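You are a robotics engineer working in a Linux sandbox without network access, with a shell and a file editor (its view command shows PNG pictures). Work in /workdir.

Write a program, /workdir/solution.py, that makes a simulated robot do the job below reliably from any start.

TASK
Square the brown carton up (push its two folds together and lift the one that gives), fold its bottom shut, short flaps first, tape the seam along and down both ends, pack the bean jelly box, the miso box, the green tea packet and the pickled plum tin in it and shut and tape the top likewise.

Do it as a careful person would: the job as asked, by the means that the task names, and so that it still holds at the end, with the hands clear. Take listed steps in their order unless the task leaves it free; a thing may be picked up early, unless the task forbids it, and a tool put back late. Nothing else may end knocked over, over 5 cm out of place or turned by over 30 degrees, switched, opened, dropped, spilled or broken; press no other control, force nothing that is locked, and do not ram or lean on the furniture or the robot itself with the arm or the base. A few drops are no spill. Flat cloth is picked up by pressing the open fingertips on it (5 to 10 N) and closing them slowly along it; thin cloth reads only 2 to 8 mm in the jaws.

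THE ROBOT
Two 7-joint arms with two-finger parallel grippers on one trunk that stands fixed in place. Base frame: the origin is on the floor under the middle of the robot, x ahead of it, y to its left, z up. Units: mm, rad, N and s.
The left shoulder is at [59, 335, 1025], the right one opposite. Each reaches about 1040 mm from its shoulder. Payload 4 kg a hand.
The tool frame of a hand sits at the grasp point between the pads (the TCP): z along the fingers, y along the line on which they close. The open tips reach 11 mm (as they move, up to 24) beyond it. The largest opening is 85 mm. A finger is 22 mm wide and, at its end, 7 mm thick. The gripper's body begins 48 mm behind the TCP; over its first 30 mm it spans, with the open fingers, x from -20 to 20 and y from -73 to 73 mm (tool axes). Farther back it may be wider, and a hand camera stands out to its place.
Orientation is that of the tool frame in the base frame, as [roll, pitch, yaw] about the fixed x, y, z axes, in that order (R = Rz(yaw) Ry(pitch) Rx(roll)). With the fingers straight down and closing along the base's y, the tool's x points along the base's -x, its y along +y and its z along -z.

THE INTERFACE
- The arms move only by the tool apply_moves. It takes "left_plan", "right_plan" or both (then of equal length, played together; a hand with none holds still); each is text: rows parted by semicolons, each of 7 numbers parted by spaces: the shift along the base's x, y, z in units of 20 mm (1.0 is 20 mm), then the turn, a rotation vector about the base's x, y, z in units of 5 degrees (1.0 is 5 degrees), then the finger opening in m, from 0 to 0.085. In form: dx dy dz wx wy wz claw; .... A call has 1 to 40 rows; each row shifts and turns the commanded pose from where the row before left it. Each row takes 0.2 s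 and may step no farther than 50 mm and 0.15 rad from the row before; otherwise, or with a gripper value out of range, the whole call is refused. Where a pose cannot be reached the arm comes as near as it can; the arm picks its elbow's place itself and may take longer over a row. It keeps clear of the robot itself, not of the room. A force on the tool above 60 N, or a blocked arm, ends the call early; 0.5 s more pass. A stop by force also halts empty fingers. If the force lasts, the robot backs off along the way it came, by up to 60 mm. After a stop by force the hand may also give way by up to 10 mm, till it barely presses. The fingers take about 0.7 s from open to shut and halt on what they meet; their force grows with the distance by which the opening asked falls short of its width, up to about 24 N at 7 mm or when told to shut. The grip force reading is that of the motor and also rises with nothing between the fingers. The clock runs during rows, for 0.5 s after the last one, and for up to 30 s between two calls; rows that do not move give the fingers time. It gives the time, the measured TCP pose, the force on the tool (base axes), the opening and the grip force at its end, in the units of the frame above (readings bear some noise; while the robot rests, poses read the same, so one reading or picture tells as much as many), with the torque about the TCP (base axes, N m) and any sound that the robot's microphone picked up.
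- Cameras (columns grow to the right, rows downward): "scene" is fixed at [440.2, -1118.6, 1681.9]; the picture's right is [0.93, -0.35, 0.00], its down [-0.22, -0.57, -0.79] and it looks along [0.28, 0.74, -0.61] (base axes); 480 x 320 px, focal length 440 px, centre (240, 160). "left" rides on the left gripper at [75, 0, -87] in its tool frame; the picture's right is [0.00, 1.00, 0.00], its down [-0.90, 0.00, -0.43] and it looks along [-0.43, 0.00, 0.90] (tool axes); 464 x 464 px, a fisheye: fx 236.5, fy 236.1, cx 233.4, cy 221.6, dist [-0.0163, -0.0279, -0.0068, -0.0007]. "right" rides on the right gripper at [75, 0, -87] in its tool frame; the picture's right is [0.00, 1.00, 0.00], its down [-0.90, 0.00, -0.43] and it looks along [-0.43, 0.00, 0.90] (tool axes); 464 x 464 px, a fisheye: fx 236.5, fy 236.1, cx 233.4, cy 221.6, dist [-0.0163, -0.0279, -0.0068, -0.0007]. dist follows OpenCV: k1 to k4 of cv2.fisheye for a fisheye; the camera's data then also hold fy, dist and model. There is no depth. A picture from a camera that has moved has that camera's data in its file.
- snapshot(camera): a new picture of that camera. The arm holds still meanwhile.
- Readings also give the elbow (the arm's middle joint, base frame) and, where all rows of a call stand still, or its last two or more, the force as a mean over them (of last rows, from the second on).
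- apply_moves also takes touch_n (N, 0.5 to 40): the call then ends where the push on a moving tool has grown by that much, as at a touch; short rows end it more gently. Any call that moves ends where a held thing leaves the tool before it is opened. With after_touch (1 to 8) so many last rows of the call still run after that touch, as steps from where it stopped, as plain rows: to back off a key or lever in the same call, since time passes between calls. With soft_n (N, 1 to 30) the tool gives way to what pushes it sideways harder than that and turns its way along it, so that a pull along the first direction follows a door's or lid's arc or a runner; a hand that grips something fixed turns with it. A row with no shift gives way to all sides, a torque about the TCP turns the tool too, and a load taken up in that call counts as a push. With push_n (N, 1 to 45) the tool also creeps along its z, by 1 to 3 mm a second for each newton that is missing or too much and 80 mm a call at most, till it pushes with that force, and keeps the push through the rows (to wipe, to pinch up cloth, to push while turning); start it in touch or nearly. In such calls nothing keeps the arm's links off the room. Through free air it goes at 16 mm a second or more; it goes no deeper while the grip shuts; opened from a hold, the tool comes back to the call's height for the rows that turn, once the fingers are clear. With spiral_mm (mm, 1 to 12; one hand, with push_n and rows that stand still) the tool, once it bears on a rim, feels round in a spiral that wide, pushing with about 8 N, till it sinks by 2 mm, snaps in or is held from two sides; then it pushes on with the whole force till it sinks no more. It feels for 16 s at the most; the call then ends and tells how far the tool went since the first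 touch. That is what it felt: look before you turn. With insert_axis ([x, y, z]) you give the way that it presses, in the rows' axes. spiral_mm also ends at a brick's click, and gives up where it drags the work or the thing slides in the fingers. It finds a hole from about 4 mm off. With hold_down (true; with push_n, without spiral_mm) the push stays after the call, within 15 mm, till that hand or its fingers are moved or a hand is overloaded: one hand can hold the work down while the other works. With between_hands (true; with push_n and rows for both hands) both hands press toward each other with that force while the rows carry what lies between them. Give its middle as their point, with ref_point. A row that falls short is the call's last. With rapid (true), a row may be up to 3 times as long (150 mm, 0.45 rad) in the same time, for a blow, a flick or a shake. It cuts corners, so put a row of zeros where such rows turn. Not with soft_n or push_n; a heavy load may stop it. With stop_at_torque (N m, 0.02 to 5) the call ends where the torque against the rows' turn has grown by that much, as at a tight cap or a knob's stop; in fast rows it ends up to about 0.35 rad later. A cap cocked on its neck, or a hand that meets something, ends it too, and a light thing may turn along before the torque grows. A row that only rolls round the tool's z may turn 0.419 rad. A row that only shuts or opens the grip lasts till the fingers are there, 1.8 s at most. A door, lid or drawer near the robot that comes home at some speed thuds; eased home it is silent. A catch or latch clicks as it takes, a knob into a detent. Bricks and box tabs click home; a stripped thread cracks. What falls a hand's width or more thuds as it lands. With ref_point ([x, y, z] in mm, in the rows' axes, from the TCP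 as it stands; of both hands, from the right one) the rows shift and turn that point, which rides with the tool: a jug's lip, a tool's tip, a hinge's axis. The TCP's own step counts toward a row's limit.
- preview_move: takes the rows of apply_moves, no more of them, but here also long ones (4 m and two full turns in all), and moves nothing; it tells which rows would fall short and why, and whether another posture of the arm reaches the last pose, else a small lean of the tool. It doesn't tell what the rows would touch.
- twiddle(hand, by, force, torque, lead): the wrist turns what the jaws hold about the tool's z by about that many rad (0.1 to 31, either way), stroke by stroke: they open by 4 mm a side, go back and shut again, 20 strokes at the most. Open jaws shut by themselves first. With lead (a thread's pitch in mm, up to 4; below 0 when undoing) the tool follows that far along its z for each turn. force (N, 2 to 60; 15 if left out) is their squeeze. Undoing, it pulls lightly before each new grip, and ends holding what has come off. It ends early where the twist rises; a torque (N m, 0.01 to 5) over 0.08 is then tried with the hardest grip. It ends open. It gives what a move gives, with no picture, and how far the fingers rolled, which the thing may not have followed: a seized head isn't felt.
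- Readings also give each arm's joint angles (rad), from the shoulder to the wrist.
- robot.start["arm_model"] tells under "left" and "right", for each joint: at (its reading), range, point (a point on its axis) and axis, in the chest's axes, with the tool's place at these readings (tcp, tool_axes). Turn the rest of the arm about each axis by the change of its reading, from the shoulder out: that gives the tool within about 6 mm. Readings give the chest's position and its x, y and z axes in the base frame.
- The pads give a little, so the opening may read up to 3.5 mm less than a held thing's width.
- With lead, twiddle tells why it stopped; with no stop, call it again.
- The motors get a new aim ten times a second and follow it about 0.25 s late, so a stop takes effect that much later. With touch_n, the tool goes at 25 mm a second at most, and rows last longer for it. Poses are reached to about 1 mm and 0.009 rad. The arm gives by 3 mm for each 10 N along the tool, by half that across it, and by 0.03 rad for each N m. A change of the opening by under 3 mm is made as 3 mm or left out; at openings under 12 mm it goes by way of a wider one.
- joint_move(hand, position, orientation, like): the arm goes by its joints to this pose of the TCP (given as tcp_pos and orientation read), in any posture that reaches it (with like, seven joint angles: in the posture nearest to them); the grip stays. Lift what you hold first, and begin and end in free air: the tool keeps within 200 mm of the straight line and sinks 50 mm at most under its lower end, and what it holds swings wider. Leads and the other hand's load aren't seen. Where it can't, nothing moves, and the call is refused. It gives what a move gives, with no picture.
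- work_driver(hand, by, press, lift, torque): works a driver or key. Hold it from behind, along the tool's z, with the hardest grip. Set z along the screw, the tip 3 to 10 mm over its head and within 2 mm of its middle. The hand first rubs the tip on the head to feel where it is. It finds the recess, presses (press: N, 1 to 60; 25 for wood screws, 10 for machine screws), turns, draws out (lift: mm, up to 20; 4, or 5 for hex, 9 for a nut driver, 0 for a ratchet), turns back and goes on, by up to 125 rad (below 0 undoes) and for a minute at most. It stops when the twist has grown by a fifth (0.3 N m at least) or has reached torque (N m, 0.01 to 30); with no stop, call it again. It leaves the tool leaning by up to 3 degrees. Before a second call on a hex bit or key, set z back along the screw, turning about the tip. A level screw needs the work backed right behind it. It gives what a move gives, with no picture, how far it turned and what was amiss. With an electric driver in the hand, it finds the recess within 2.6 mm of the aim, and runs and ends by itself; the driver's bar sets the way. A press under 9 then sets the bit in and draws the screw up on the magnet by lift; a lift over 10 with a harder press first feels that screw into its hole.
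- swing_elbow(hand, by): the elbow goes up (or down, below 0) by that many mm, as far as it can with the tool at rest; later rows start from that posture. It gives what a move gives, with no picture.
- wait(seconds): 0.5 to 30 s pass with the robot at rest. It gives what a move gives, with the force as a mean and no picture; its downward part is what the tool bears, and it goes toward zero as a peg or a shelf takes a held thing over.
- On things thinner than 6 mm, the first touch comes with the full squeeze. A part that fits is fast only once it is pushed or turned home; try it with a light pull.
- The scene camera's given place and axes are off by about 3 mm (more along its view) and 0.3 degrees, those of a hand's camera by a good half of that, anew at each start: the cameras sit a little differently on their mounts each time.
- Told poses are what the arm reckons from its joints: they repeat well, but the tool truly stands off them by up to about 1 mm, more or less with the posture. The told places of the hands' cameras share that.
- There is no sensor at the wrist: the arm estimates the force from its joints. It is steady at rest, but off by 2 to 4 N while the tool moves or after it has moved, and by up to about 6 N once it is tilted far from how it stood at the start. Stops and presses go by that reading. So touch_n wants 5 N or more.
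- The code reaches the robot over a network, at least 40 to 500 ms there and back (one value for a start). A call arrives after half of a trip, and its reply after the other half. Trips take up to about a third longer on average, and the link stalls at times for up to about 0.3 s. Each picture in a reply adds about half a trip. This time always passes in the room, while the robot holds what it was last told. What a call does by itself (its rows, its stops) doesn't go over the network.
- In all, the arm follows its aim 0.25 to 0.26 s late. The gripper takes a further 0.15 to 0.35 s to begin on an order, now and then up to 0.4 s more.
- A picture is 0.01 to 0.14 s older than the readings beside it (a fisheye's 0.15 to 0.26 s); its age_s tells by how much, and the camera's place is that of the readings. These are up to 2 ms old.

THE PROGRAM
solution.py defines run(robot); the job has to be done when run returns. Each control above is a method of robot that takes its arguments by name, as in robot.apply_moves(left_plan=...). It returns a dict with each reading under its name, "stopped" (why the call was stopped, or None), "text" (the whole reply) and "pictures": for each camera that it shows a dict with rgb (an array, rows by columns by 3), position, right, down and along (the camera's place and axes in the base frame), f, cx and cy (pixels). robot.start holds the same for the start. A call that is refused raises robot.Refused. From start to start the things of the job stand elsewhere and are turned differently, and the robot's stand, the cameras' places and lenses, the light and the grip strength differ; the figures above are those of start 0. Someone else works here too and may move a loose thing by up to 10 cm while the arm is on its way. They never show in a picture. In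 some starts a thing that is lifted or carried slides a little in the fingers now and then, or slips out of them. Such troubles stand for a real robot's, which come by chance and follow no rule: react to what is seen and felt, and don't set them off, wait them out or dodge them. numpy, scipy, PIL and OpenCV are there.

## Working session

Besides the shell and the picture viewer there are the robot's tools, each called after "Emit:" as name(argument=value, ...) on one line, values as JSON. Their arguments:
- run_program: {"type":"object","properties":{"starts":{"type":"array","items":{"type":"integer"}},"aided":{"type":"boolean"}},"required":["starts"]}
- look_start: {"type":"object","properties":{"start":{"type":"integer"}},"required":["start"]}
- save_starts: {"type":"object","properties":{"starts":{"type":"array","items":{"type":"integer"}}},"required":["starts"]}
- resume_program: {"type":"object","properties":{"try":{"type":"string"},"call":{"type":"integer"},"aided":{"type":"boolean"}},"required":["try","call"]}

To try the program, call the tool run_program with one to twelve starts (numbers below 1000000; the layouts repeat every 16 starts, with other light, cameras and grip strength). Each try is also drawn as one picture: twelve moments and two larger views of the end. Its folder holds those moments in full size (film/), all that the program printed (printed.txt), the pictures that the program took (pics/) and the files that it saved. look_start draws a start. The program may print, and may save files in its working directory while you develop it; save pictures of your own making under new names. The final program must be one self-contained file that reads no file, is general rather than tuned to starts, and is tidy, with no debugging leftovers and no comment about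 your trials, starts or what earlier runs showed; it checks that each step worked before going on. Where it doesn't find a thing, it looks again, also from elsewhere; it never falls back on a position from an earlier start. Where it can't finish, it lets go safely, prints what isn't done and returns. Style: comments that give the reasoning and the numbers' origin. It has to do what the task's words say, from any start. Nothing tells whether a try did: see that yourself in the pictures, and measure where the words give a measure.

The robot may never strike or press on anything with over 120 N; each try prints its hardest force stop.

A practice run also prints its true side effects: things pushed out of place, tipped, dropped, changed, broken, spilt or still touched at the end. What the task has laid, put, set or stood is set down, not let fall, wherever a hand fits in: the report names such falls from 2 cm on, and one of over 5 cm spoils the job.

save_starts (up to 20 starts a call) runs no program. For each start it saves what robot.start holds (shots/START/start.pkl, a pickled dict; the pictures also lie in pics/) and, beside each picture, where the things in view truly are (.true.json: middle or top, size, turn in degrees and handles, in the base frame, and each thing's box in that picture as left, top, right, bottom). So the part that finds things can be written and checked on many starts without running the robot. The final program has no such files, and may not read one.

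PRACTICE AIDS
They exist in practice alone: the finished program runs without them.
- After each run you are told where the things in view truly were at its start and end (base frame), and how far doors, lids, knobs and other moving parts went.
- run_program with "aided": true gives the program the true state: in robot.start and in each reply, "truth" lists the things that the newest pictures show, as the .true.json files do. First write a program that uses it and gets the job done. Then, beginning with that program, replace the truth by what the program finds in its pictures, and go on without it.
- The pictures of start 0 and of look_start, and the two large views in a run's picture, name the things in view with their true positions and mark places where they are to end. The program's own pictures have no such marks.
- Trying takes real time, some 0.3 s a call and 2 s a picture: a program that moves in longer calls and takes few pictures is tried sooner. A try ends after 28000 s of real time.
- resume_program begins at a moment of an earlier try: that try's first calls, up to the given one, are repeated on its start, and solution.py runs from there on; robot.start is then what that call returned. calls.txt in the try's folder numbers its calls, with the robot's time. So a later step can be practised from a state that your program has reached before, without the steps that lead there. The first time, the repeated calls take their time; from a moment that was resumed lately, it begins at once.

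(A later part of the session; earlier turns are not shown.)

```bash
cd /workdir; cat src/10_geometry.py src/20_body.py src/30_things.py
```

```text
"""Squares a flat carton, shuts and tapes its bottom, packs it, and shuts and tapes its top.

Every step looks (a model of the thing is fitted to the hands' pictures), plans (many ways
of holding the hands are tried against a model of the room and the robot), acts, and checks.
Lengths are in mm and angles in degrees, except for joint angles (rad).
"""
import copy
import itertools
import re

import cv2
import numpy as np
from scipy.spatial.distance import cdist
from scipy.spatial.transform import Rotation

X, Y, Z = np.eye(3)
HANDS = ("left", "right")
OTHER = {"left": "right", "right": "left"}
SIDE = {"left": 1, "right": -1}


class Trouble(Exception):
    """A step could not be planned, was stopped, or did not have its effect."""


# ---------------------------------------------------------------------------------------
# Geometry. All of it broadcasts, so that hundreds of candidates are handled at once.
# ---------------------------------------------------------------------------------------

def vec(*parts):
    return np.stack(np.broadcast_arrays(*parts), -1).astype(float)


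def col(numbers):
    return np.asarray(numbers, float)[..., None]


def norm(v):
    return np.linalg.norm(v, axis=-1)


def unit(v):
    return v / col(norm(v))


def dot(a, b):
    return (a * b).sum(-1)


def cosd(angle):
    return np.cos(np.radians(angle))


def sind(angle):
    return np.sin(np.radians(angle))


def heading(angle):
    return vec(cosd(angle), sind(angle), 0)


def bearing(v):
    return np.degrees(np.arctan2(v[..., 1], v[..., 0]))


def wrap(angle, period=360):
    return (angle + period / 2) % period - period / 2


def level(point, z=0.0):
    """The point at another height."""
    return vec(point[..., 0], point[..., 1], z)


def turn(axis, angle):
    """The matrix of a turn about a unit axis."""
    k = np.cross(np.eye(3), np.asarray(axis, float)[..., None, :])
    return np.eye(3) + col(col(sind(angle))) * k + col(col(1 - cosd(angle))) * (k @ k)


def apply(matrix, v):
    return (matrix @ col(v))[..., 0]


def flip(matrix):
    return np.swapaxes(matrix, -1, -2)


def frame(z, y):
    """Axes with this z, and y as near to the given one as can be."""
    z, y = np.broadcast_arrays(unit(z), y)
    y = unit(y - z * col(dot(y, z)))
    return np.stack([np.cross(y, z), y, z], -1)


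def rotvec(matrix):
    return Rotation.from_matrix(matrix).as_rotvec()


def between(start, end, step, angle):
    """Poses (place, axes) from after start up to end, at most step mm and angle rad apart."""
    shift, spin = end[0] - start[0], rotvec(end[1] @ flip(start[1]))
    return max(1, int(np.ceil(max(norm(shift).max() / step, norm(spin).max() / angle) - 1e-6))), \
        lambda t: (start[0] + shift * t, Rotation.from_rotvec(spin * t).as_matrix() @ start[1])


def solid(centre, axes, half):
    """A block as one row: centre, axes, half sizes."""
    return np.concatenate([centre, np.ravel(axes), half])[None]


def corners(solids):
    signs = np.array(list(itertools.product((-1, 1), repeat=3)))
    return solids[:, None, :3] + (signs * solids[:, None, 12:]) @ flip(solids[:, 3:12].reshape(-1, 3, 3))


def distance(points, solids):
    """How far each point is from the nearest block (below 0 inside one)."""
    solids = solids.astype(np.float32)
    axes = solids[:, 3:12].reshape(-1, 3, 3)
    flat = points.reshape(-1, 3).astype(np.float32).T
    over = [np.abs(axes[:, :, i] @ flat - dot(axes[:, :, i], solids[:, :3])[:, None]) - solids[:, 12 + i, None]
            for i in range(3)]
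    outside = np.sqrt(sum(np.maximum(o, 0) ** 2 for o in over))
    inside = np.minimum(np.maximum(np.maximum(over[0], over[1]), over[2]), 0)
    return (outside + inside).min(0).reshape(points.shape[:-1])


def distance_to_balls(points, balls):
    """How far each point is from the nearest ball (rows of x, y, z, radius)."""
    return (cdist(balls[:, :3], points.reshape(-1, 3)) - balls[:, 3:4]).min(0).reshape(points.shape[:-1])


# ---------------------------------------------------------------------------------------
# The robot's body, as balls: rows of x, y, z, radius, and the room that is wanted round it.
# ---------------------------------------------------------------------------------------

TIP_WIDTH, TIP_THICK = 22.0, 7.3
WRIST = 310.0               # from the wrist's centre to the TCP, by the arm model
REACH = (245.0, 728.0)      # from the shoulder to the wrist's centre, at the elbow's two limits


def tip_reach(gap):
    """How far the tips stand beyond the TCP: 11 mm when open, 23.5 when shut, on an arc."""
    return np.interp(gap, [0, 20, 40, 60, 85], [23.5, 23.3, 22, 18.5, 11])


# Tool frame. The camera's outer face (x = 96) and the box opposite (x = -52.5) were measured
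# by touch, the rest in pictures of the hand.
HAND_BODY = np.array(
    [(0, y, -64, 19, 10) for y in (-18, 0, 18)]
    + [(0, 0, -102, 34, 14), (0, 0, -130, 38, 16), (0, 0, -165, 44, 20), (56, 0, -112, 17, 14)]
    + [(x, y, z, 9, 10) for x, z in ((70, -90), (87, -91), (87, -107)) for y in (-12, 12)]
    + [(-42, y, z, 10.5, 10) for y in (-15, 15) for z in (-93, -110)]
    + [(x, y, -152, 24, 14) for x, y in ((58, -34), (58, 0), (58, 34), (28, -28), (28, 28))]
    + [(0, 0, z, 47, 25) for z in (-205, -250)], float)


def hand_balls(gap):
    """The hand at an opening. The tips' balls are mere points, as tips are meant to touch."""
    end, pad = tip_reach(gap), gap / 2 + TIP_THICK / 2
    crank = np.interp(gap, [0, 40, 60, 85], [39, 18, 8, -7])    # the linkage's first link, 32 mm long
    knuckle, knuckle_z = 30.6 + 31.7 * cosd(crank), -83.5 + 31.7 * sind(crank)
    joint, joint_z = gap / 2 + 25, end - 51
    finger = [(7.3, pad, end - 3.7, 0, 3.6), (7.3, pad, end - 15, 2, 3.6), (7.3, pad + 1, end - 28, 4, 3.6),
              (6, pad + 7, end - 40, 8, 5), (7, joint, joint_z, 7, 7),
              (7, (joint + knuckle) / 2, (joint_z + knuckle_z) / 2, 7, 8), (7, knuckle, knuckle_z, 7, 8)]
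    both = [(sx * x, sy * y, z, r, room) for x, y, z, r, room in finger for sx in (-1, 1) for sy in (-1, 1)]
    return np.vstack([both, HAND_BODY])


# The links: (from joint, to joint, share of the way, radius, room). The elbow wants the most
# room, since the robot picks its place itself and may differ a little from the plan.
LINKS = np.array([(1, 3, 0.4, 52, 25), (1, 3, 0.6, 48, 30), (1, 3, 0.8, 52, 40), (1, 3, 1.0, 64, 45),
                  (3, 5, 0.3, 50, 40), (3, 5, 0.55, 48, 35), (3, 5, 0.8, 48, 30), (3, 5, 1.0, 55, 30)])


class Arm:
    """One arm's kinematics, for many postures at once."""

    def __init__(self, start, hand):
        model = start["arm_model"][hand]
        chest = np.array(start["chest position"], float)
        axes = Rotation.from_matrix(np.array(start["chest axes"], float).T).as_matrix()
        self.at = np.array(model["at"])
        self.low, self.high = np.array(model["range"]).T
        self.points = np.array(model["point"]) @ axes.T + chest
        self.axes = unit(np.array(model["axis"]) @ axes.T)
        self.tcp = axes @ np.array(model["tcp"]) + chest
        self.tool = axes @ Rotation.from_matrix(np.array(model["tool_axes"]).T).as_matrix()
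        self.shoulder = self.points[1]
        self.load = np.zeros((0, 5))    # what the hand holds, as balls in the tool frame

    def forward(self, q):
        """The TCP, the tool's axes, and a point on and the direction of each joint's axis."""
        spins = turn(self.axes, np.degrees(q - self.at))
        spin, shift = np.tile(np.eye(3), (len(q), 1, 1)), np.zeros((len(q), 3))
        points, axes = np.empty((2, len(q), 7, 3))
        for i in range(7):
            points[:, i], axes[:, i] = spin @ self.points[i] + shift, spin @ self.axes[i]
            spin = spin @ spins[:, i]
            shift = points[:, i] - spin @ self.points[i]
        return spin @ self.tcp + shift, spin @ self.tool, points, axes

    def track(self, q, place, tool, rounds, damping=1e-4):
        """Goes to a pose with the least joint motion, as the robot does in its rows.

        Gives the postures, what is left of the error (mm; a rad counts as 300), and the joints' places.
        """
        for left in range(rounds, -1, -1):
            now, axes, points, joint_axes = self.forward(q)
            spin = tool @ flip(axes)
            skew = (spin - flip(spin))[:, [2, 0, 1], [1, 2, 0]] / 2
            angle = np.arctan2(norm(skew), (np.trace(spin, axis1=1, axis2=2) - 1) / 2)
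            error = np.hstack([(place - now) / 1000, 0.3 * skew * col(angle / (norm(skew) + 1e-9))])
            if not left:
                return q, norm(error) * 1000, points
            jac = np.concatenate([np.cross(joint_axes, now[:, None] - points) / 1000, joint_axes * 0.3], 2)
            step = apply(jac, np.linalg.solve(flip(jac) @ jac + damping * np.eye(6), col(error))[..., 0])
            q = q + step * np.minimum(1, 0.6 / (np.abs(step).max(1, keepdims=True) + 1e-9))

    def stretch(self, place, tool):
        """How well a pose lies within reach: 1 is comfortable, 0 is at the limit."""
        span = norm(place - WRIST * tool[..., 2] - self.shoulder)
        return np.minimum((REACH[1] - span) / 30, (span - REACH[0]) / 40)

    def ease(self, q):
        """The same for the joints' limits and the straight postures, which the robot doesn't like to pass."""
        limits = np.delete(np.minimum(q - self.low, self.high - q), 3, 1) / (0.4, 0.3, 0.4, 0.4, 0.2, 0.5)
        return np.min([limits.min(1), np.abs(q[:, 5]) / 0.3, q[:, 1] / 0.15, q[:, 3] / 0.15], 0)

    def hand(self, gap):
        return np.vstack([hand_balls(gap), self.load])

    @staticmethod
    def links(points):
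        a, b = LINKS[:, :2].astype(int).T
        return points[:, a] + (points[:, b] - points[:, a]) * LINKS[:, 2:3]

    def body(self, q, gap):
        """The centres of all balls for each posture (links first), and their radius and room."""
        place, tool, points, _ = self.forward(q)
        hand = self.hand(gap)
        centres = np.concatenate([self.links(points), place[:, None] + hand[:, :3] @ flip(tool)], 1)
        return centres, np.vstack([LINKS[:, 3:], hand[:, 3:]])

    def balls(self, q, gap):
        """One posture, as rows of x, y, z, radius."""
        centres, sizes = self.body(q[None], gap)
        return np.hstack([centres[0], sizes[:, :1]])


def aim(azimuth, lean, roll=0):
    """Tool axes for a hand that leans from upright toward an azimuth.

    With no roll the fingers close along a level line and the camera is on the upper side.
    """
    upright = np.column_stack([-X, Y, -Z])
    return turn(Z, azimuth) @ turn(Y, lean) @ upright @ turn(Z, roll)


def touch(point, tool, gap, toward, finger=0):
    """The pose in which the tips, going toward a direction, first meet something at a point.

    finger is +1 or -1 for the one finger on that side of the tool's y, or 0 for both.
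    Within 5 degrees of flat, the middle of an edge counts instead of its corner.
    """
    lead = np.clip(12 * apply(flip(tool), toward), -1, 1)
    middle = finger * (gap + TIP_THICK) / 2
    half = np.where(finger == 0, gap / 2 + TIP_THICK, TIP_THICK / 2)
    corner = vec(lead[..., 0] * TIP_WIDTH / 2, middle + lead[..., 1] * half, tip_reach(gap))
    return Pose(point - apply(tool, corner), tool, gap)


class Pose:
    """A hand's place, axes and opening.

    press is added to the place only when the move is made: the arm is springy (about
    0.75 mm for each N), so aiming past a surface sets the force on it.
    """

    def __init__(self, place, tool, gap, press=np.zeros(3)):
        self.place, self.tool, self.gap, self.press = place, tool, gap, press

    def __add__(self, shift):
        return Pose(self.place + shift, self.tool, self.gap, self.press)

    def __sub__(self, shift):
        return self + -shift

    def pressing(self, press):
        return Pose(self.place, self.tool, self.gap, press)

    def opened(self, gap):
        return Pose(self.place, self.tool, gap, self.press)

    def back(self, length):
        """Drawn back along the fingers."""
        return self + self.tool[..., 2] * -length

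    def carried(self, spin, start, end):
        """Moved with a thing that turns by spin while its point start goes to end."""
        return Pose(end + apply(spin, self.place - start), spin @ self.tool, self.gap, apply(spin, self.press))


# ---------------------------------------------------------------------------------------
# The things of the job. Their sizes are the makers' and were checked in pictures.
# ---------------------------------------------------------------------------------------

TABLE = 740.0
LONG, WIDE, HIGH, FLAP, CARD = 220.0, 150.0, 101.0, 76.0, 3.2   # the carton, inside; its flaps; its card
SUNK = 4.0      # the short flaps' creases lie this much lower, so that the long flaps shut over them
SLOT = 3.0      # what is cut away at each side of a flap


class Carton:
    """Its axes run along the long walls, across them, and toward the end whose flaps are flaps[1].

    Walls 0 to 3 face -across, +along, +across and -along. skew is the angle between a long
    and a short wall (2 when flat, 90 when square); a flap is at 0 when open and 90 when shut.
    """

    def __init__(self, centre, axes, skew, flaps=None):
        self.centre, self.axes, self.skew = centre, axes, skew
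        self.flaps = np.zeros((2, 4)) if flaps is None else flaps

    def but(self, **changes):
        other = copy.copy(self)
        other.__dict__.update(changes)
        return other

    def folded(self, walls, angle):
        """With the upper flaps of these walls at that angle."""
        flaps = self.flaps.copy()
        flaps[1, walls] = angle
        return self.but(flaps=flaps)

    def wall(self, i):
        """The middle of a wall's inner face, its outward direction, and half its length and height."""
        along, across, _ = self.axes.T
        sign = 1 if i in (1, 2) else -1
        if i % 2:
            out = along * sind(self.skew) + across * cosd(self.skew)
            return self.centre + sign * along * LONG / 2, sign * out, WIDE / 2, HIGH / 2 - SUNK
        short = across * sind(self.skew) - along * cosd(self.skew)
        return self.centre + sign * short * WIDE / 2, sign * across, LONG / 2, HIGH / 2

    def flap(self, i, end=1):
        """The middle of a flap's crease, the direction to its tip, and the way its outer face looks."""
        middle, out, _, height = self.wall(i)
        up, angle = self.axes[:, 2] * (2 * end - 1), self.flaps[end, i]
        return middle + up * height, up * cosd(angle) - out * sind(angle), out * cosd(angle) + up * sind(angle)

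    def on_flap(self, i, radius, shift):
        """A point on an upper flap's outer face, radius from its crease, and the way into that face."""
        crease, tip, out = self.flap(i)
        return crease + col(radius) * tip + CARD * out + shift, -out

    def solids(self):
        """For each wall: the wall, its flaps[0] and its flaps[1]."""
        plates = []
        for i in range(4):
            middle, out, length, height = self.wall(i)
            plates.append(solid(middle + out * CARD / 2, frame(out, self.axes[:, 2]), (length, height, CARD / 2)))
            for end in (0, 1):
                crease, tip, out = self.flap(i, end)
                plates.append(solid(crease + tip * FLAP / 2 + out * CARD / 2, frame(out, tip),
                                    (length - SLOT, FLAP / 2, CARD / 2)))
        return np.vstack(plates)

    def resting(self):
        return self.but(centre=self.centre + Z * (TABLE - corners(self.solids())[..., 2].min()))

    def turned(self, spin, centre):
        return self.but(centre=centre, axes=spin @ self.axes)

    def facing(self, yaw):
        """The same standing carton, named so that flaps[1] are the upper ones and along is nearest to yaw."""
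        along, across, up = self.axes.T
        flaps, skew = self.flaps, self.skew
        if up[2] < 0:
            across, up, flaps, skew = -across, -up, flaps[::-1, [2, 1, 0, 3]], 180 - skew
        if along @ heading(yaw) < 0:
            along, across, flaps = -along, -across, flaps[:, [2, 3, 0, 1]]
        return Carton(self.centre, np.column_stack([along, across, up]), skew, flaps)


class Thing:
    """A rigid thing: blocks in its own frame, and where that frame is."""

    def __init__(self, blocks, centre, axes):
        self.blocks, self.centre, self.axes = blocks, centre, axes

    def solids(self, grow=0.0):
        return np.vstack([solid(self.centre + self.axes @ b[:3], self.axes @ b[3:12].reshape(3, 3), b[12:] + grow)
                          for b in self.blocks])

    def turned(self, spin, centre):
        return Thing(self.blocks, centre, spin @ self.axes)


def block(size, centre=(0, 0, 0), yaw=0):
    return solid(np.array(centre, float), turn(Z, yaw), np.array(size, float) / 2)


def drum(diameter, height, centre=(0, 0, 0)):
    """An upright cylinder, as an octagon."""
    return np.vstack([block((diameter, diameter * 0.414, height), centre, yaw) for yaw in (0, 45, 90, 135)])


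TRAY, TRAY_FLOOR = (200, 240, 14), 4.0
GOODS = {"miso box": (70, 52, 40), "green tea packet": (75, 48, 36),
         "bean jelly box": (110, 38, 28), "pickled plum tin": (52, 52, 43)}


def goods(name, centre, yaw):
    size = GOODS[name]
    return Thing(drum(size[0], size[2]) if "tin" in name else block(size), centre, turn(Z, yaw))


# The tape gun's frame: x from the handle to the head, z up as it lies on its side, 29 mm above the table.
GUN_HEIGHT, HANDLE_Y = 29.0, -18.0
ROLL, ROLL_RADIUS = np.array([38.0, 9.0, 0.0]), 54.0
ROLLER, ROLLER_RADIUS = np.array([142.0, -50.5, 0.0]), 12.0
GUN_BLOCKS = np.vstack([block((130, 22, 34), (-88, HANDLE_Y, 0)), drum(2 * ROLL_RADIUS, 58, ROLL),
                        block((76, 44, 58), (118, -40, 0), -10)])
GUN_BALLS = np.array(
    [(x, HANDLE_Y, 0, 17, 15) for x in (-138, -108, -78)]
    + [(*(ROLL + heading(a) * (ROLL_RADIUS - 14))[:2], z, 14, 6) for a in range(0, 360, 40) for z in (-15, 15)]
    + [(*ROLLER[:2], z, 0, 4) for z in (-22, 0, 22)]
    + [(x, y, z, r, 2) for x, y, r in ((128, -27, 0), (105, -30, 8)) for z in (-22, 22)], float)


class Room:
    """The table by its front left corner, where it meets the side wall, and the way into its depth."""

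    def __init__(self, corner, yaw):
        self.corner, self.yaw = level(corner, TABLE), yaw
        self.deep, self.leftward = heading(yaw), heading(yaw + 90)
        at = lambda depth, left, z: self.corner + self.deep * depth + self.leftward * left + Z * z
        self.table = block((1000, 2000, 200), at(500, -1000, -100), yaw)
        self.rest = np.vstack([
            block((5000, 400, 3000), at(0, 190, 0), yaw),           # the wall, taken 10 mm nearer
            block((560, 2000, 640), at(720, -1000, 0), yaw),        # the instruction card and all behind it
            block((170, 380, 80), at(385, -230, 0), yaw),           # the cloth behind the tray
            block((320, 910, 200), (0, 0, TABLE - 100)),            # the robot's stand and its arms' feet
            block((100, 110, 700), (59, 332, TABLE)), block((100, 110, 700), (59, -332, TABLE))])

    def depth(self, points):
        return (points - self.corner) @ self.deep
```

```bash
cd /workdir; cat src/40_planner.py src/50_motion.py
```

```text
# ---------------------------------------------------------------------------------------
# Planning. A score of 1 means that every ball has the room it wants, 0 that one touches.
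# ---------------------------------------------------------------------------------------

GOOD, PASSABLE = 0.7, 0.3


class Plan:
    """Many candidate ways for one or both hands through the same stages, of which one is chosen.

    fill(plan, *arguments) draws the free choices and adds the stages. Given a parent, the
    choices are drawn near to those of its chosen candidates.
    """

    def __init__(self, fill, arguments, count, parent=None, spread=0.0):
        self.count, self.parent, self.spread = count, parent, spread
        self.random, self.draws = np.random.default_rng(int(spread * 100)), []
        self.stages, self.solids, self.ways, self.cost = [], [], {}, {}
        self.other = {}     # from which pose on a resting arm will be where (as balls), if not where it is
        self.busy = ()      # hands that are at work already, and so must go on from their present posture
        self.score, self.merit, self.best, self.joints, self.why = -1.0, -9.0, {}, {}, ""
        fill(self, *arguments)

    def some(self, low, high):
        draw = self.random.uniform(0, 1, self.count)
        if self.parent:
            near = np.resize(self.parent.draws[len(self.draws)][list(self.parent.best.values())], self.count)
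            draw = np.clip(near + self.random.normal(0, self.spread, self.count) * (np.arange(self.count) > 1), 0, 0.999)
        self.draws.append(draw)
        return low + (high - low) * draw

    def any(self, *choices):
        return np.array(choices)[self.some(0, len(choices)).astype(int)]

    def add(self, stage, solids, **poses):
        """Appends a pose for each hand (one left out stays), with poses between for the checks."""
        full = lambda a, *shape: np.broadcast_to(a, (self.count, *shape))
        poses = {h: Pose(full(p.place, 3), full(p.tool, 3, 3), p.gap, full(p.press, 3)) for h, p in poses.items()}
        poses = {**{h: way[-1] for h, way in self.ways.items()}, **poses}
        lines = {h: between((way[-1].place, way[-1].tool), (poses[h].place, poses[h].tool), 32, 0.3)
                 for h, way in self.ways.items()}
        parts = max([n for n, _ in lines.values()], default=1)
        for k in range(1, parts + 1):
            for hand, pose in poses.items():
                self.ways.setdefault(hand, []).append(Pose(*lines[hand][1](k / parts), pose.gap) if k < parts else pose)
            self.stages.append(stage if k == parts else None)
            self.solids.append(solids)

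    def poses(self, *stages):
        """The chosen poses of these stages, for each hand."""
        return {h: [Pose(p.place[self.best[h]] + p.press[self.best[h]], p.tool[self.best[h]], p.gap)
                    for p, stage in zip(way, self.stages) if stage in stages] for h, way in self.ways.items()}

    def placed(self, arm, hand, k, which):
        """The hand's balls at the kth pose of some candidates: centres, radius and room."""
        pose, balls = self.ways[hand][k], arm.hand(self.ways[hand][k].gap)
        return pose.place[which, None] + balls[:, :3] @ flip(pose.tool[which]), balls[:, 3], balls[:, 4]

    def shortlist(self, arm, hand, now, still):
        """One hand's best (merit, score, candidate, postures); still is the resting arm's balls, if any."""
        def room(k, centres, radius, wanted):
            free = distance(centres, self.solids[k])
            balls = [still] + [balls for first, balls in self.other.items() if first <= k]
            if balls[-1] is not None:
                free = np.minimum(free, distance_to_balls(centres, balls[-1]) - 8)
            return ((free - radius) / wanted).min(1)

        way, cost = self.ways[hand], self.cost.get(hand, 0) + np.zeros(self.count)
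        score = np.minimum(1, np.min([arm.stretch(p.place + p.press, p.tool) for p in way], 0))
        self.why = "out of the %s arm's reach" % hand
        for k in range(len(way)):
            alive = np.flatnonzero(score > 0.05)
            if not len(alive):
                return []
            self.why = "no room for the %s hand" % hand
            score[alive] = np.minimum(score[alive], room(k, *self.placed(arm, hand, k, alive)))
        top = np.argsort(cost - score)[:min(40, (score > 0.05).sum())]

        # Postures for the first pose: from the present one, and from seeds all over the joints' ranges.
        top = top[score[top] > 0.05]
        if not len(top):
            return []
        seeds = 1 if hand in self.busy else max(20, 120 // len(top))
        which = np.repeat(top, seeds)
        q = self.random.uniform(arm.low, arm.high, (len(which), 7))
        q[:, 0], q[:, 1], q[:, 3] = q[:, 0] * 0.6, np.abs(q[:, 1]) * 0.7, np.abs(q[:, 3])
        for k in range(min(seeds, 5)):
            q[k::seeds] = now + self.random.normal(0, 0.15 * k, (len(top), 7))
        if self.parent and seeds > 1:
            q[5::seeds] = self.parent.joints[hand][0]
        q = wrap(arm.track(q, way[0].place[which], way[0].tool[which], 22, 1e-3)[0], 2 * np.pi)
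        score, path = score[which], np.zeros((len(which), 0, 7))
        self.why = "no posture for the %s arm" % hand
        for k, pose in enumerate(way):
            q, error, points = arm.track(q, pose.place[which], pose.tool[which], 3)
            links = arm.links(points)
            own = norm(links[:, :3, None] - self.placed(arm, hand, k, which)[0][:, None, ::3]).min((1, 2))
            score = np.min([score, 2 - error / 2, arm.ease(q), (own - 75) / 40,
                            room(k, links, LINKS[:, 3], LINKS[:, 4])], 0)
            alive = score > 0.05
            if not alive.any():
                return []
            q, which, score, path = q[alive], which[alive], score[alive], np.hstack([path, q[:, None]])[alive]
        # An elbow that is high and on its own side leaves the most freedom for the steps to come.
        elbow = (points[alive, 3] - arm.shoulder) @ vec(0, 0.4 * SIDE[hand], 1)
        merit = score - cost[which] - 0.05 * np.abs(path[:, 0] - now).max(1) + elbow / 2000
        chosen = []
        for i in np.argsort(-merit):
            if len(chosen) < 60 and sum(c[2] == which[i] for c in chosen) < 3:
                chosen.append((merit[i], score[i], which[i], path[i]))
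        return chosen

    def choose(self, bot):
        hands = list(self.ways)
        still = bot.balls(OTHER[hands[0]]) if len(hands) == 1 else None
        lists = []
        for hand in hands:
            lists.append(self.shortlist(bot.arms[hand], hand, bot.joints(hand), still))
            if not lists[-1]:
                return self
        bodies = {}

        def body(hand, entry):
            if id(entry) not in bodies:
                bodies[id(entry)] = [bot.arms[hand].body(q[None], pose.gap) for q, pose in zip(entry[3], self.ways[hand])]
            return bodies[id(entry)]

        def apart(a, b):
            # The robot itself refuses to bring its two arms nearer than about 8 mm.
            return min(((cdist(p[0], q[0]) - s[:, :1] - t[:, 0] - 8) / np.maximum(s[:, 1:], t[:, 1])).min()
                       for (p, s), (q, t) in zip(body(hands[0], a), body(hands[1], b)))

        # Sets in the order of their own merit, till none can beat the best in spite of the room between the arms.
        for entries in sorted(itertools.product(*lists), key=lambda es: -np.mean([e[0] for e in es]))[:900]:
            merit, score = np.mean([e[0] for e in entries]), min(e[1] for e in entries)
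            if merit <= self.merit:
                break
            score = min(score, apart(*entries)) if len(hands) == 2 else score
            merit += score - np.mean([e[1] for e in entries])
            if merit > self.merit:
                self.merit, self.score, self.why = merit, score, "too little room"
                self.best = {h: e[2] for h, e in zip(hands, entries)}
                self.joints = {h: e[3] for h, e in zip(hands, entries)}
        return self


def best_plan(bot, what, options, enough=GOOD):
    """The plan of the first of these options, each (fill, arguments...), that is good; or else the best."""
    best = None
    for fill, *arguments in options:
        plan = Plan(fill, arguments, 300).choose(bot)
        if not plan.best:
            plan = Plan(fill, arguments, 2500).choose(bot)
        for spread in (0.2, 0.12, 0.06):
            if plan.best and -0.8 < plan.score < enough + spread:
                plan = max(plan, Plan(fill, arguments, 120, plan, spread).choose(bot), key=lambda p: p.merit)
        if best is None or plan.score > best.score:
            best = plan
        if plan.score >= enough:
            break
    if best is None or best.score < PASSABLE:
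        raise Trouble("no way to %s (%s)" % (what, best.why if best else "no place for it"))
    return best


def find_route(arm, start, goal, gap, solids, other, seed):
    """Postures from start to goal between which the joints can turn evenly, clear of everything."""
    def clearance(q):
        centres, sizes = arm.body(q, gap)
        free = np.minimum(distance(centres, solids), distance_to_balls(centres, other)) - sizes[:, 0]
        own = norm(centres[:, :3, None] - centres[:, None, len(LINKS)::3]).min((1, 2)) - 75
        return np.minimum(free.min(1), own)

    ends = clearance(np.array([start, goal]))

    def advance(a, b):
        """The last free posture on the way from a to b."""
        q = np.linspace(a, b, int(np.abs(b - a).max() / 0.05) + 2)
        # 30 mm all round, but near either end no more than there is at that end.
        wanted = np.min([np.full(len(q), 30.0)] + [room - 4 + 25 * norm(q - end) for room, end in zip(ends, (start, goal))], 0)
        blocked = np.flatnonzero(clearance(q) < wanted)
        return q[max(blocked[0] - 2, 0)] if len(blocked) else b

    # Two trees of free ways grow from both ends till they meet; a branch is a list of postures.
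    random, trees = np.random.default_rng(seed), ([[start]], [[goal]])
    low, high = np.maximum(arm.low + 0.15, (-9, 0, -9, 0.3, -9, -9, -9)), arm.high - 0.15
    for k in range(1200):
        target, branches = np.clip((start, goal)[k % 2] + random.normal(0, min(k / 40, 1), 7) * random.uniform(), low, high), {}
        for side in (k % 2, 1 - k % 2):
            nearest = min(trees[side], key=lambda branch: norm(branch[-1] - target))
            reached, wanted = advance(nearest[-1], target), target
            branches[side], target = nearest + [reached], reached
            trees[side].append(branches[side])
        if reached is wanted:
            route, short = branches[0] + branches[1][::-1], [start]
            while len(route) > 1:
                skip = next((i for i in range(len(route) - 1, 1, -1) if advance(route[0], route[i]) is route[i]), 1)
                route = route[skip:]
                short.append(route[0])
            return short
    return None


# ---------------------------------------------------------------------------------------
# Moving
# ---------------------------------------------------------------------------------------

class Bot:
    """The robot, with its last readings and the poses that its hands were last told."""

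    def __init__(self, robot):
        self.robot, self.last, self.heard = robot, robot.start, ""
        self.carrying = set()
        self.arms = {h: Arm(robot.start, h) for h in HANDS}
        self.told = {h: Pose(self.place(h), self.tool(h), min(85.0, self.gap(h))) for h in HANDS}

    def place(self, hand):
        return np.array(self.last[hand + "_tcp_pos"], float)

    def tool(self, hand):
        return Rotation.from_euler("xyz", self.last[hand + "_orientation"]).as_matrix()

    def gap(self, hand):
        return float(self.last[hand + "_finger_gap"])

    def force(self, hand):
        return np.array(self.last[hand + "_force"], float)

    def joints(self, hand):
        return np.array(self.last[hand + "_joint angles"], float)

    def balls(self, hand):
        return self.arms[hand].balls(self.joints(hand), self.gap(hand))

    def call(self, control, **arguments):
        self.last = {**self.last, **getattr(self.robot, control)(**arguments)}
        self.heard += " ".join(re.findall(r"heard:.*", self.last["text"]))

    def go(self, ways, step=20.0, angle=0.1, **options):
        """Takes the hands through lists of poses together, in rows of at most step mm and angle rad.

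        Tells whether a touch that was asked for ended the move; any other stop is Trouble.
        """
        rows, last = {h: [] for h in ways}, {h: self.told[h] for h in ways}
        for poses in zip(*ways.values()):
            poses = dict(zip(ways, poses))
            lines = {h: between((last[h].place, last[h].tool), (p.place, p.tool), step, angle) for h, p in poses.items()}
            parts = max(n for n, _ in lines.values())
            for hand, pose in poses.items():
                rows[hand] += [Pose(*lines[hand][1](k / parts), pose.gap) for k in range(1, parts + 1)]
            last = poses
        for _ in range(30):
            self.call("apply_moves", **{h + "_plan": self.write(h, rows[h][:40]) for h in ways}, **options)
            text, done = self.last["text"], 40
            if self.last["stopped"] or re.search("out of reach|fell short", text):
                # After a stop the robot goes on from where the hands are.
                for hand in ways:
                    self.told[hand] = Pose(self.place(hand), self.tool(hand), self.told[hand].gap)
                if "as much as was asked" in text:
                    return True
                # Card that leaves two open tips is taken for a lost load and ends the call: go on.
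                row = re.search(r"stopped in row (\d+) \((\w+) hand\): the held thing left", text)
                if not row or row.group(2) in self.carrying:
                    raise Trouble("a move was stopped: %s" % (self.last["stopped"] or "out of reach"))
                done = min(int(row.group(1)), len(rows[hand]) - 1)
            rows = {h: rows[h][done:] for h in ways}
            if not any(rows.values()):
                return False
        raise Trouble("a move was stopped again and again")

    def write(self, hand, poses):
        """Poses as the text of rows, in the interface's units, within its limits of 50 mm and 0.15 rad."""
        rows = []
        for pose in poses:
            told = self.told[hand]
            shift, spin = pose.place - told.place, rotvec(pose.tool @ told.tool.T)
            shift, spin = shift * min(1, 49 / (norm(shift) + 1e-9)), spin * min(1, 0.148 / (norm(spin) + 1e-9))
            rows.append(" ".join("%.5f" % n for n in (*shift / 20, *np.degrees(spin) / 5, pose.gap / 1000)))
            self.told[hand] = Pose(told.place + shift, Rotation.from_rotvec(spin).as_matrix() @ told.tool, pose.gap)
        return ";".join(rows)

    def play(self, plan, *stages, shift=None, gap=None, **options):
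        """Plays stages of a plan; if given, with a correction to each hand's places or with another opening."""
        ways = {h: [(p if gap is None else p.opened(gap)) + (shift or {}).get(h, 0) for p in way]
                for h, way in plan.poses(*stages).items()}
        return self.go(ways, **options)

    def grip(self, **gaps):
        self.go({h: [self.told[h].opened(gap)] for h, gap in gaps.items()})

    def begin(self, plan, solids):
        """Brings the hands to a plan's first poses, in the postures that it needs."""
        first = {h: way[0] for h, way in plan.poses(plan.stages[0]).items() if h not in plan.busy}
        gaps = {h: p.gap for h, p in first.items() if abs(p.gap - self.told[h].gap) > 3}
        if gaps:
            self.grip(**gaps)
        for attempt in range(6):
            for hand in list(first)[::(1, -1)[attempt % 2]]:
                route = find_route(self.arms[hand], self.joints(hand), plan.joints[hand][0], self.gap(hand),
                                   solids, self.balls(OTHER[hand]), attempt)
                if route and self.travel(hand, route, first[hand], 0.9 / (1 + attempt / 2)):
                    del first[hand]
            if not first:
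                return
        raise Trouble("no free way for the arms")

    def travel(self, hand, route, end, stride):
        """Tells whether the arm kept to the route. joint_move finds no long ways, so it gets strides of some rad."""
        for start, goal in zip(route, route[1:]):
            for q in np.linspace(start, goal, int(np.abs(goal - start).max() / stride) + 2)[1:]:
                place, tool = (a[0] for a in self.arms[hand].forward(q[None])[:2])
                if np.allclose(q, route[-1]):
                    place, tool = end.place, end.tool
                try:
                    self.call("joint_move", hand=hand, position=place.tolist(), like=q.tolist(),
                              orientation=Rotation.from_matrix(tool).as_euler("xyz").tolist())
                except self.robot.Refused:
                    return False
                if self.last["stopped"]:
                    self.told[hand] = Pose(self.place(hand), self.tool(hand), self.told[hand].gap)
                    raise Trouble("an arm was stopped on its way: %s" % self.last["stopped"])
                self.told[hand] = Pose(place, tool, self.told[hand].gap)
                if np.abs(self.joints(hand) - q).max() > 0.35:
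                    return False
        return True
```

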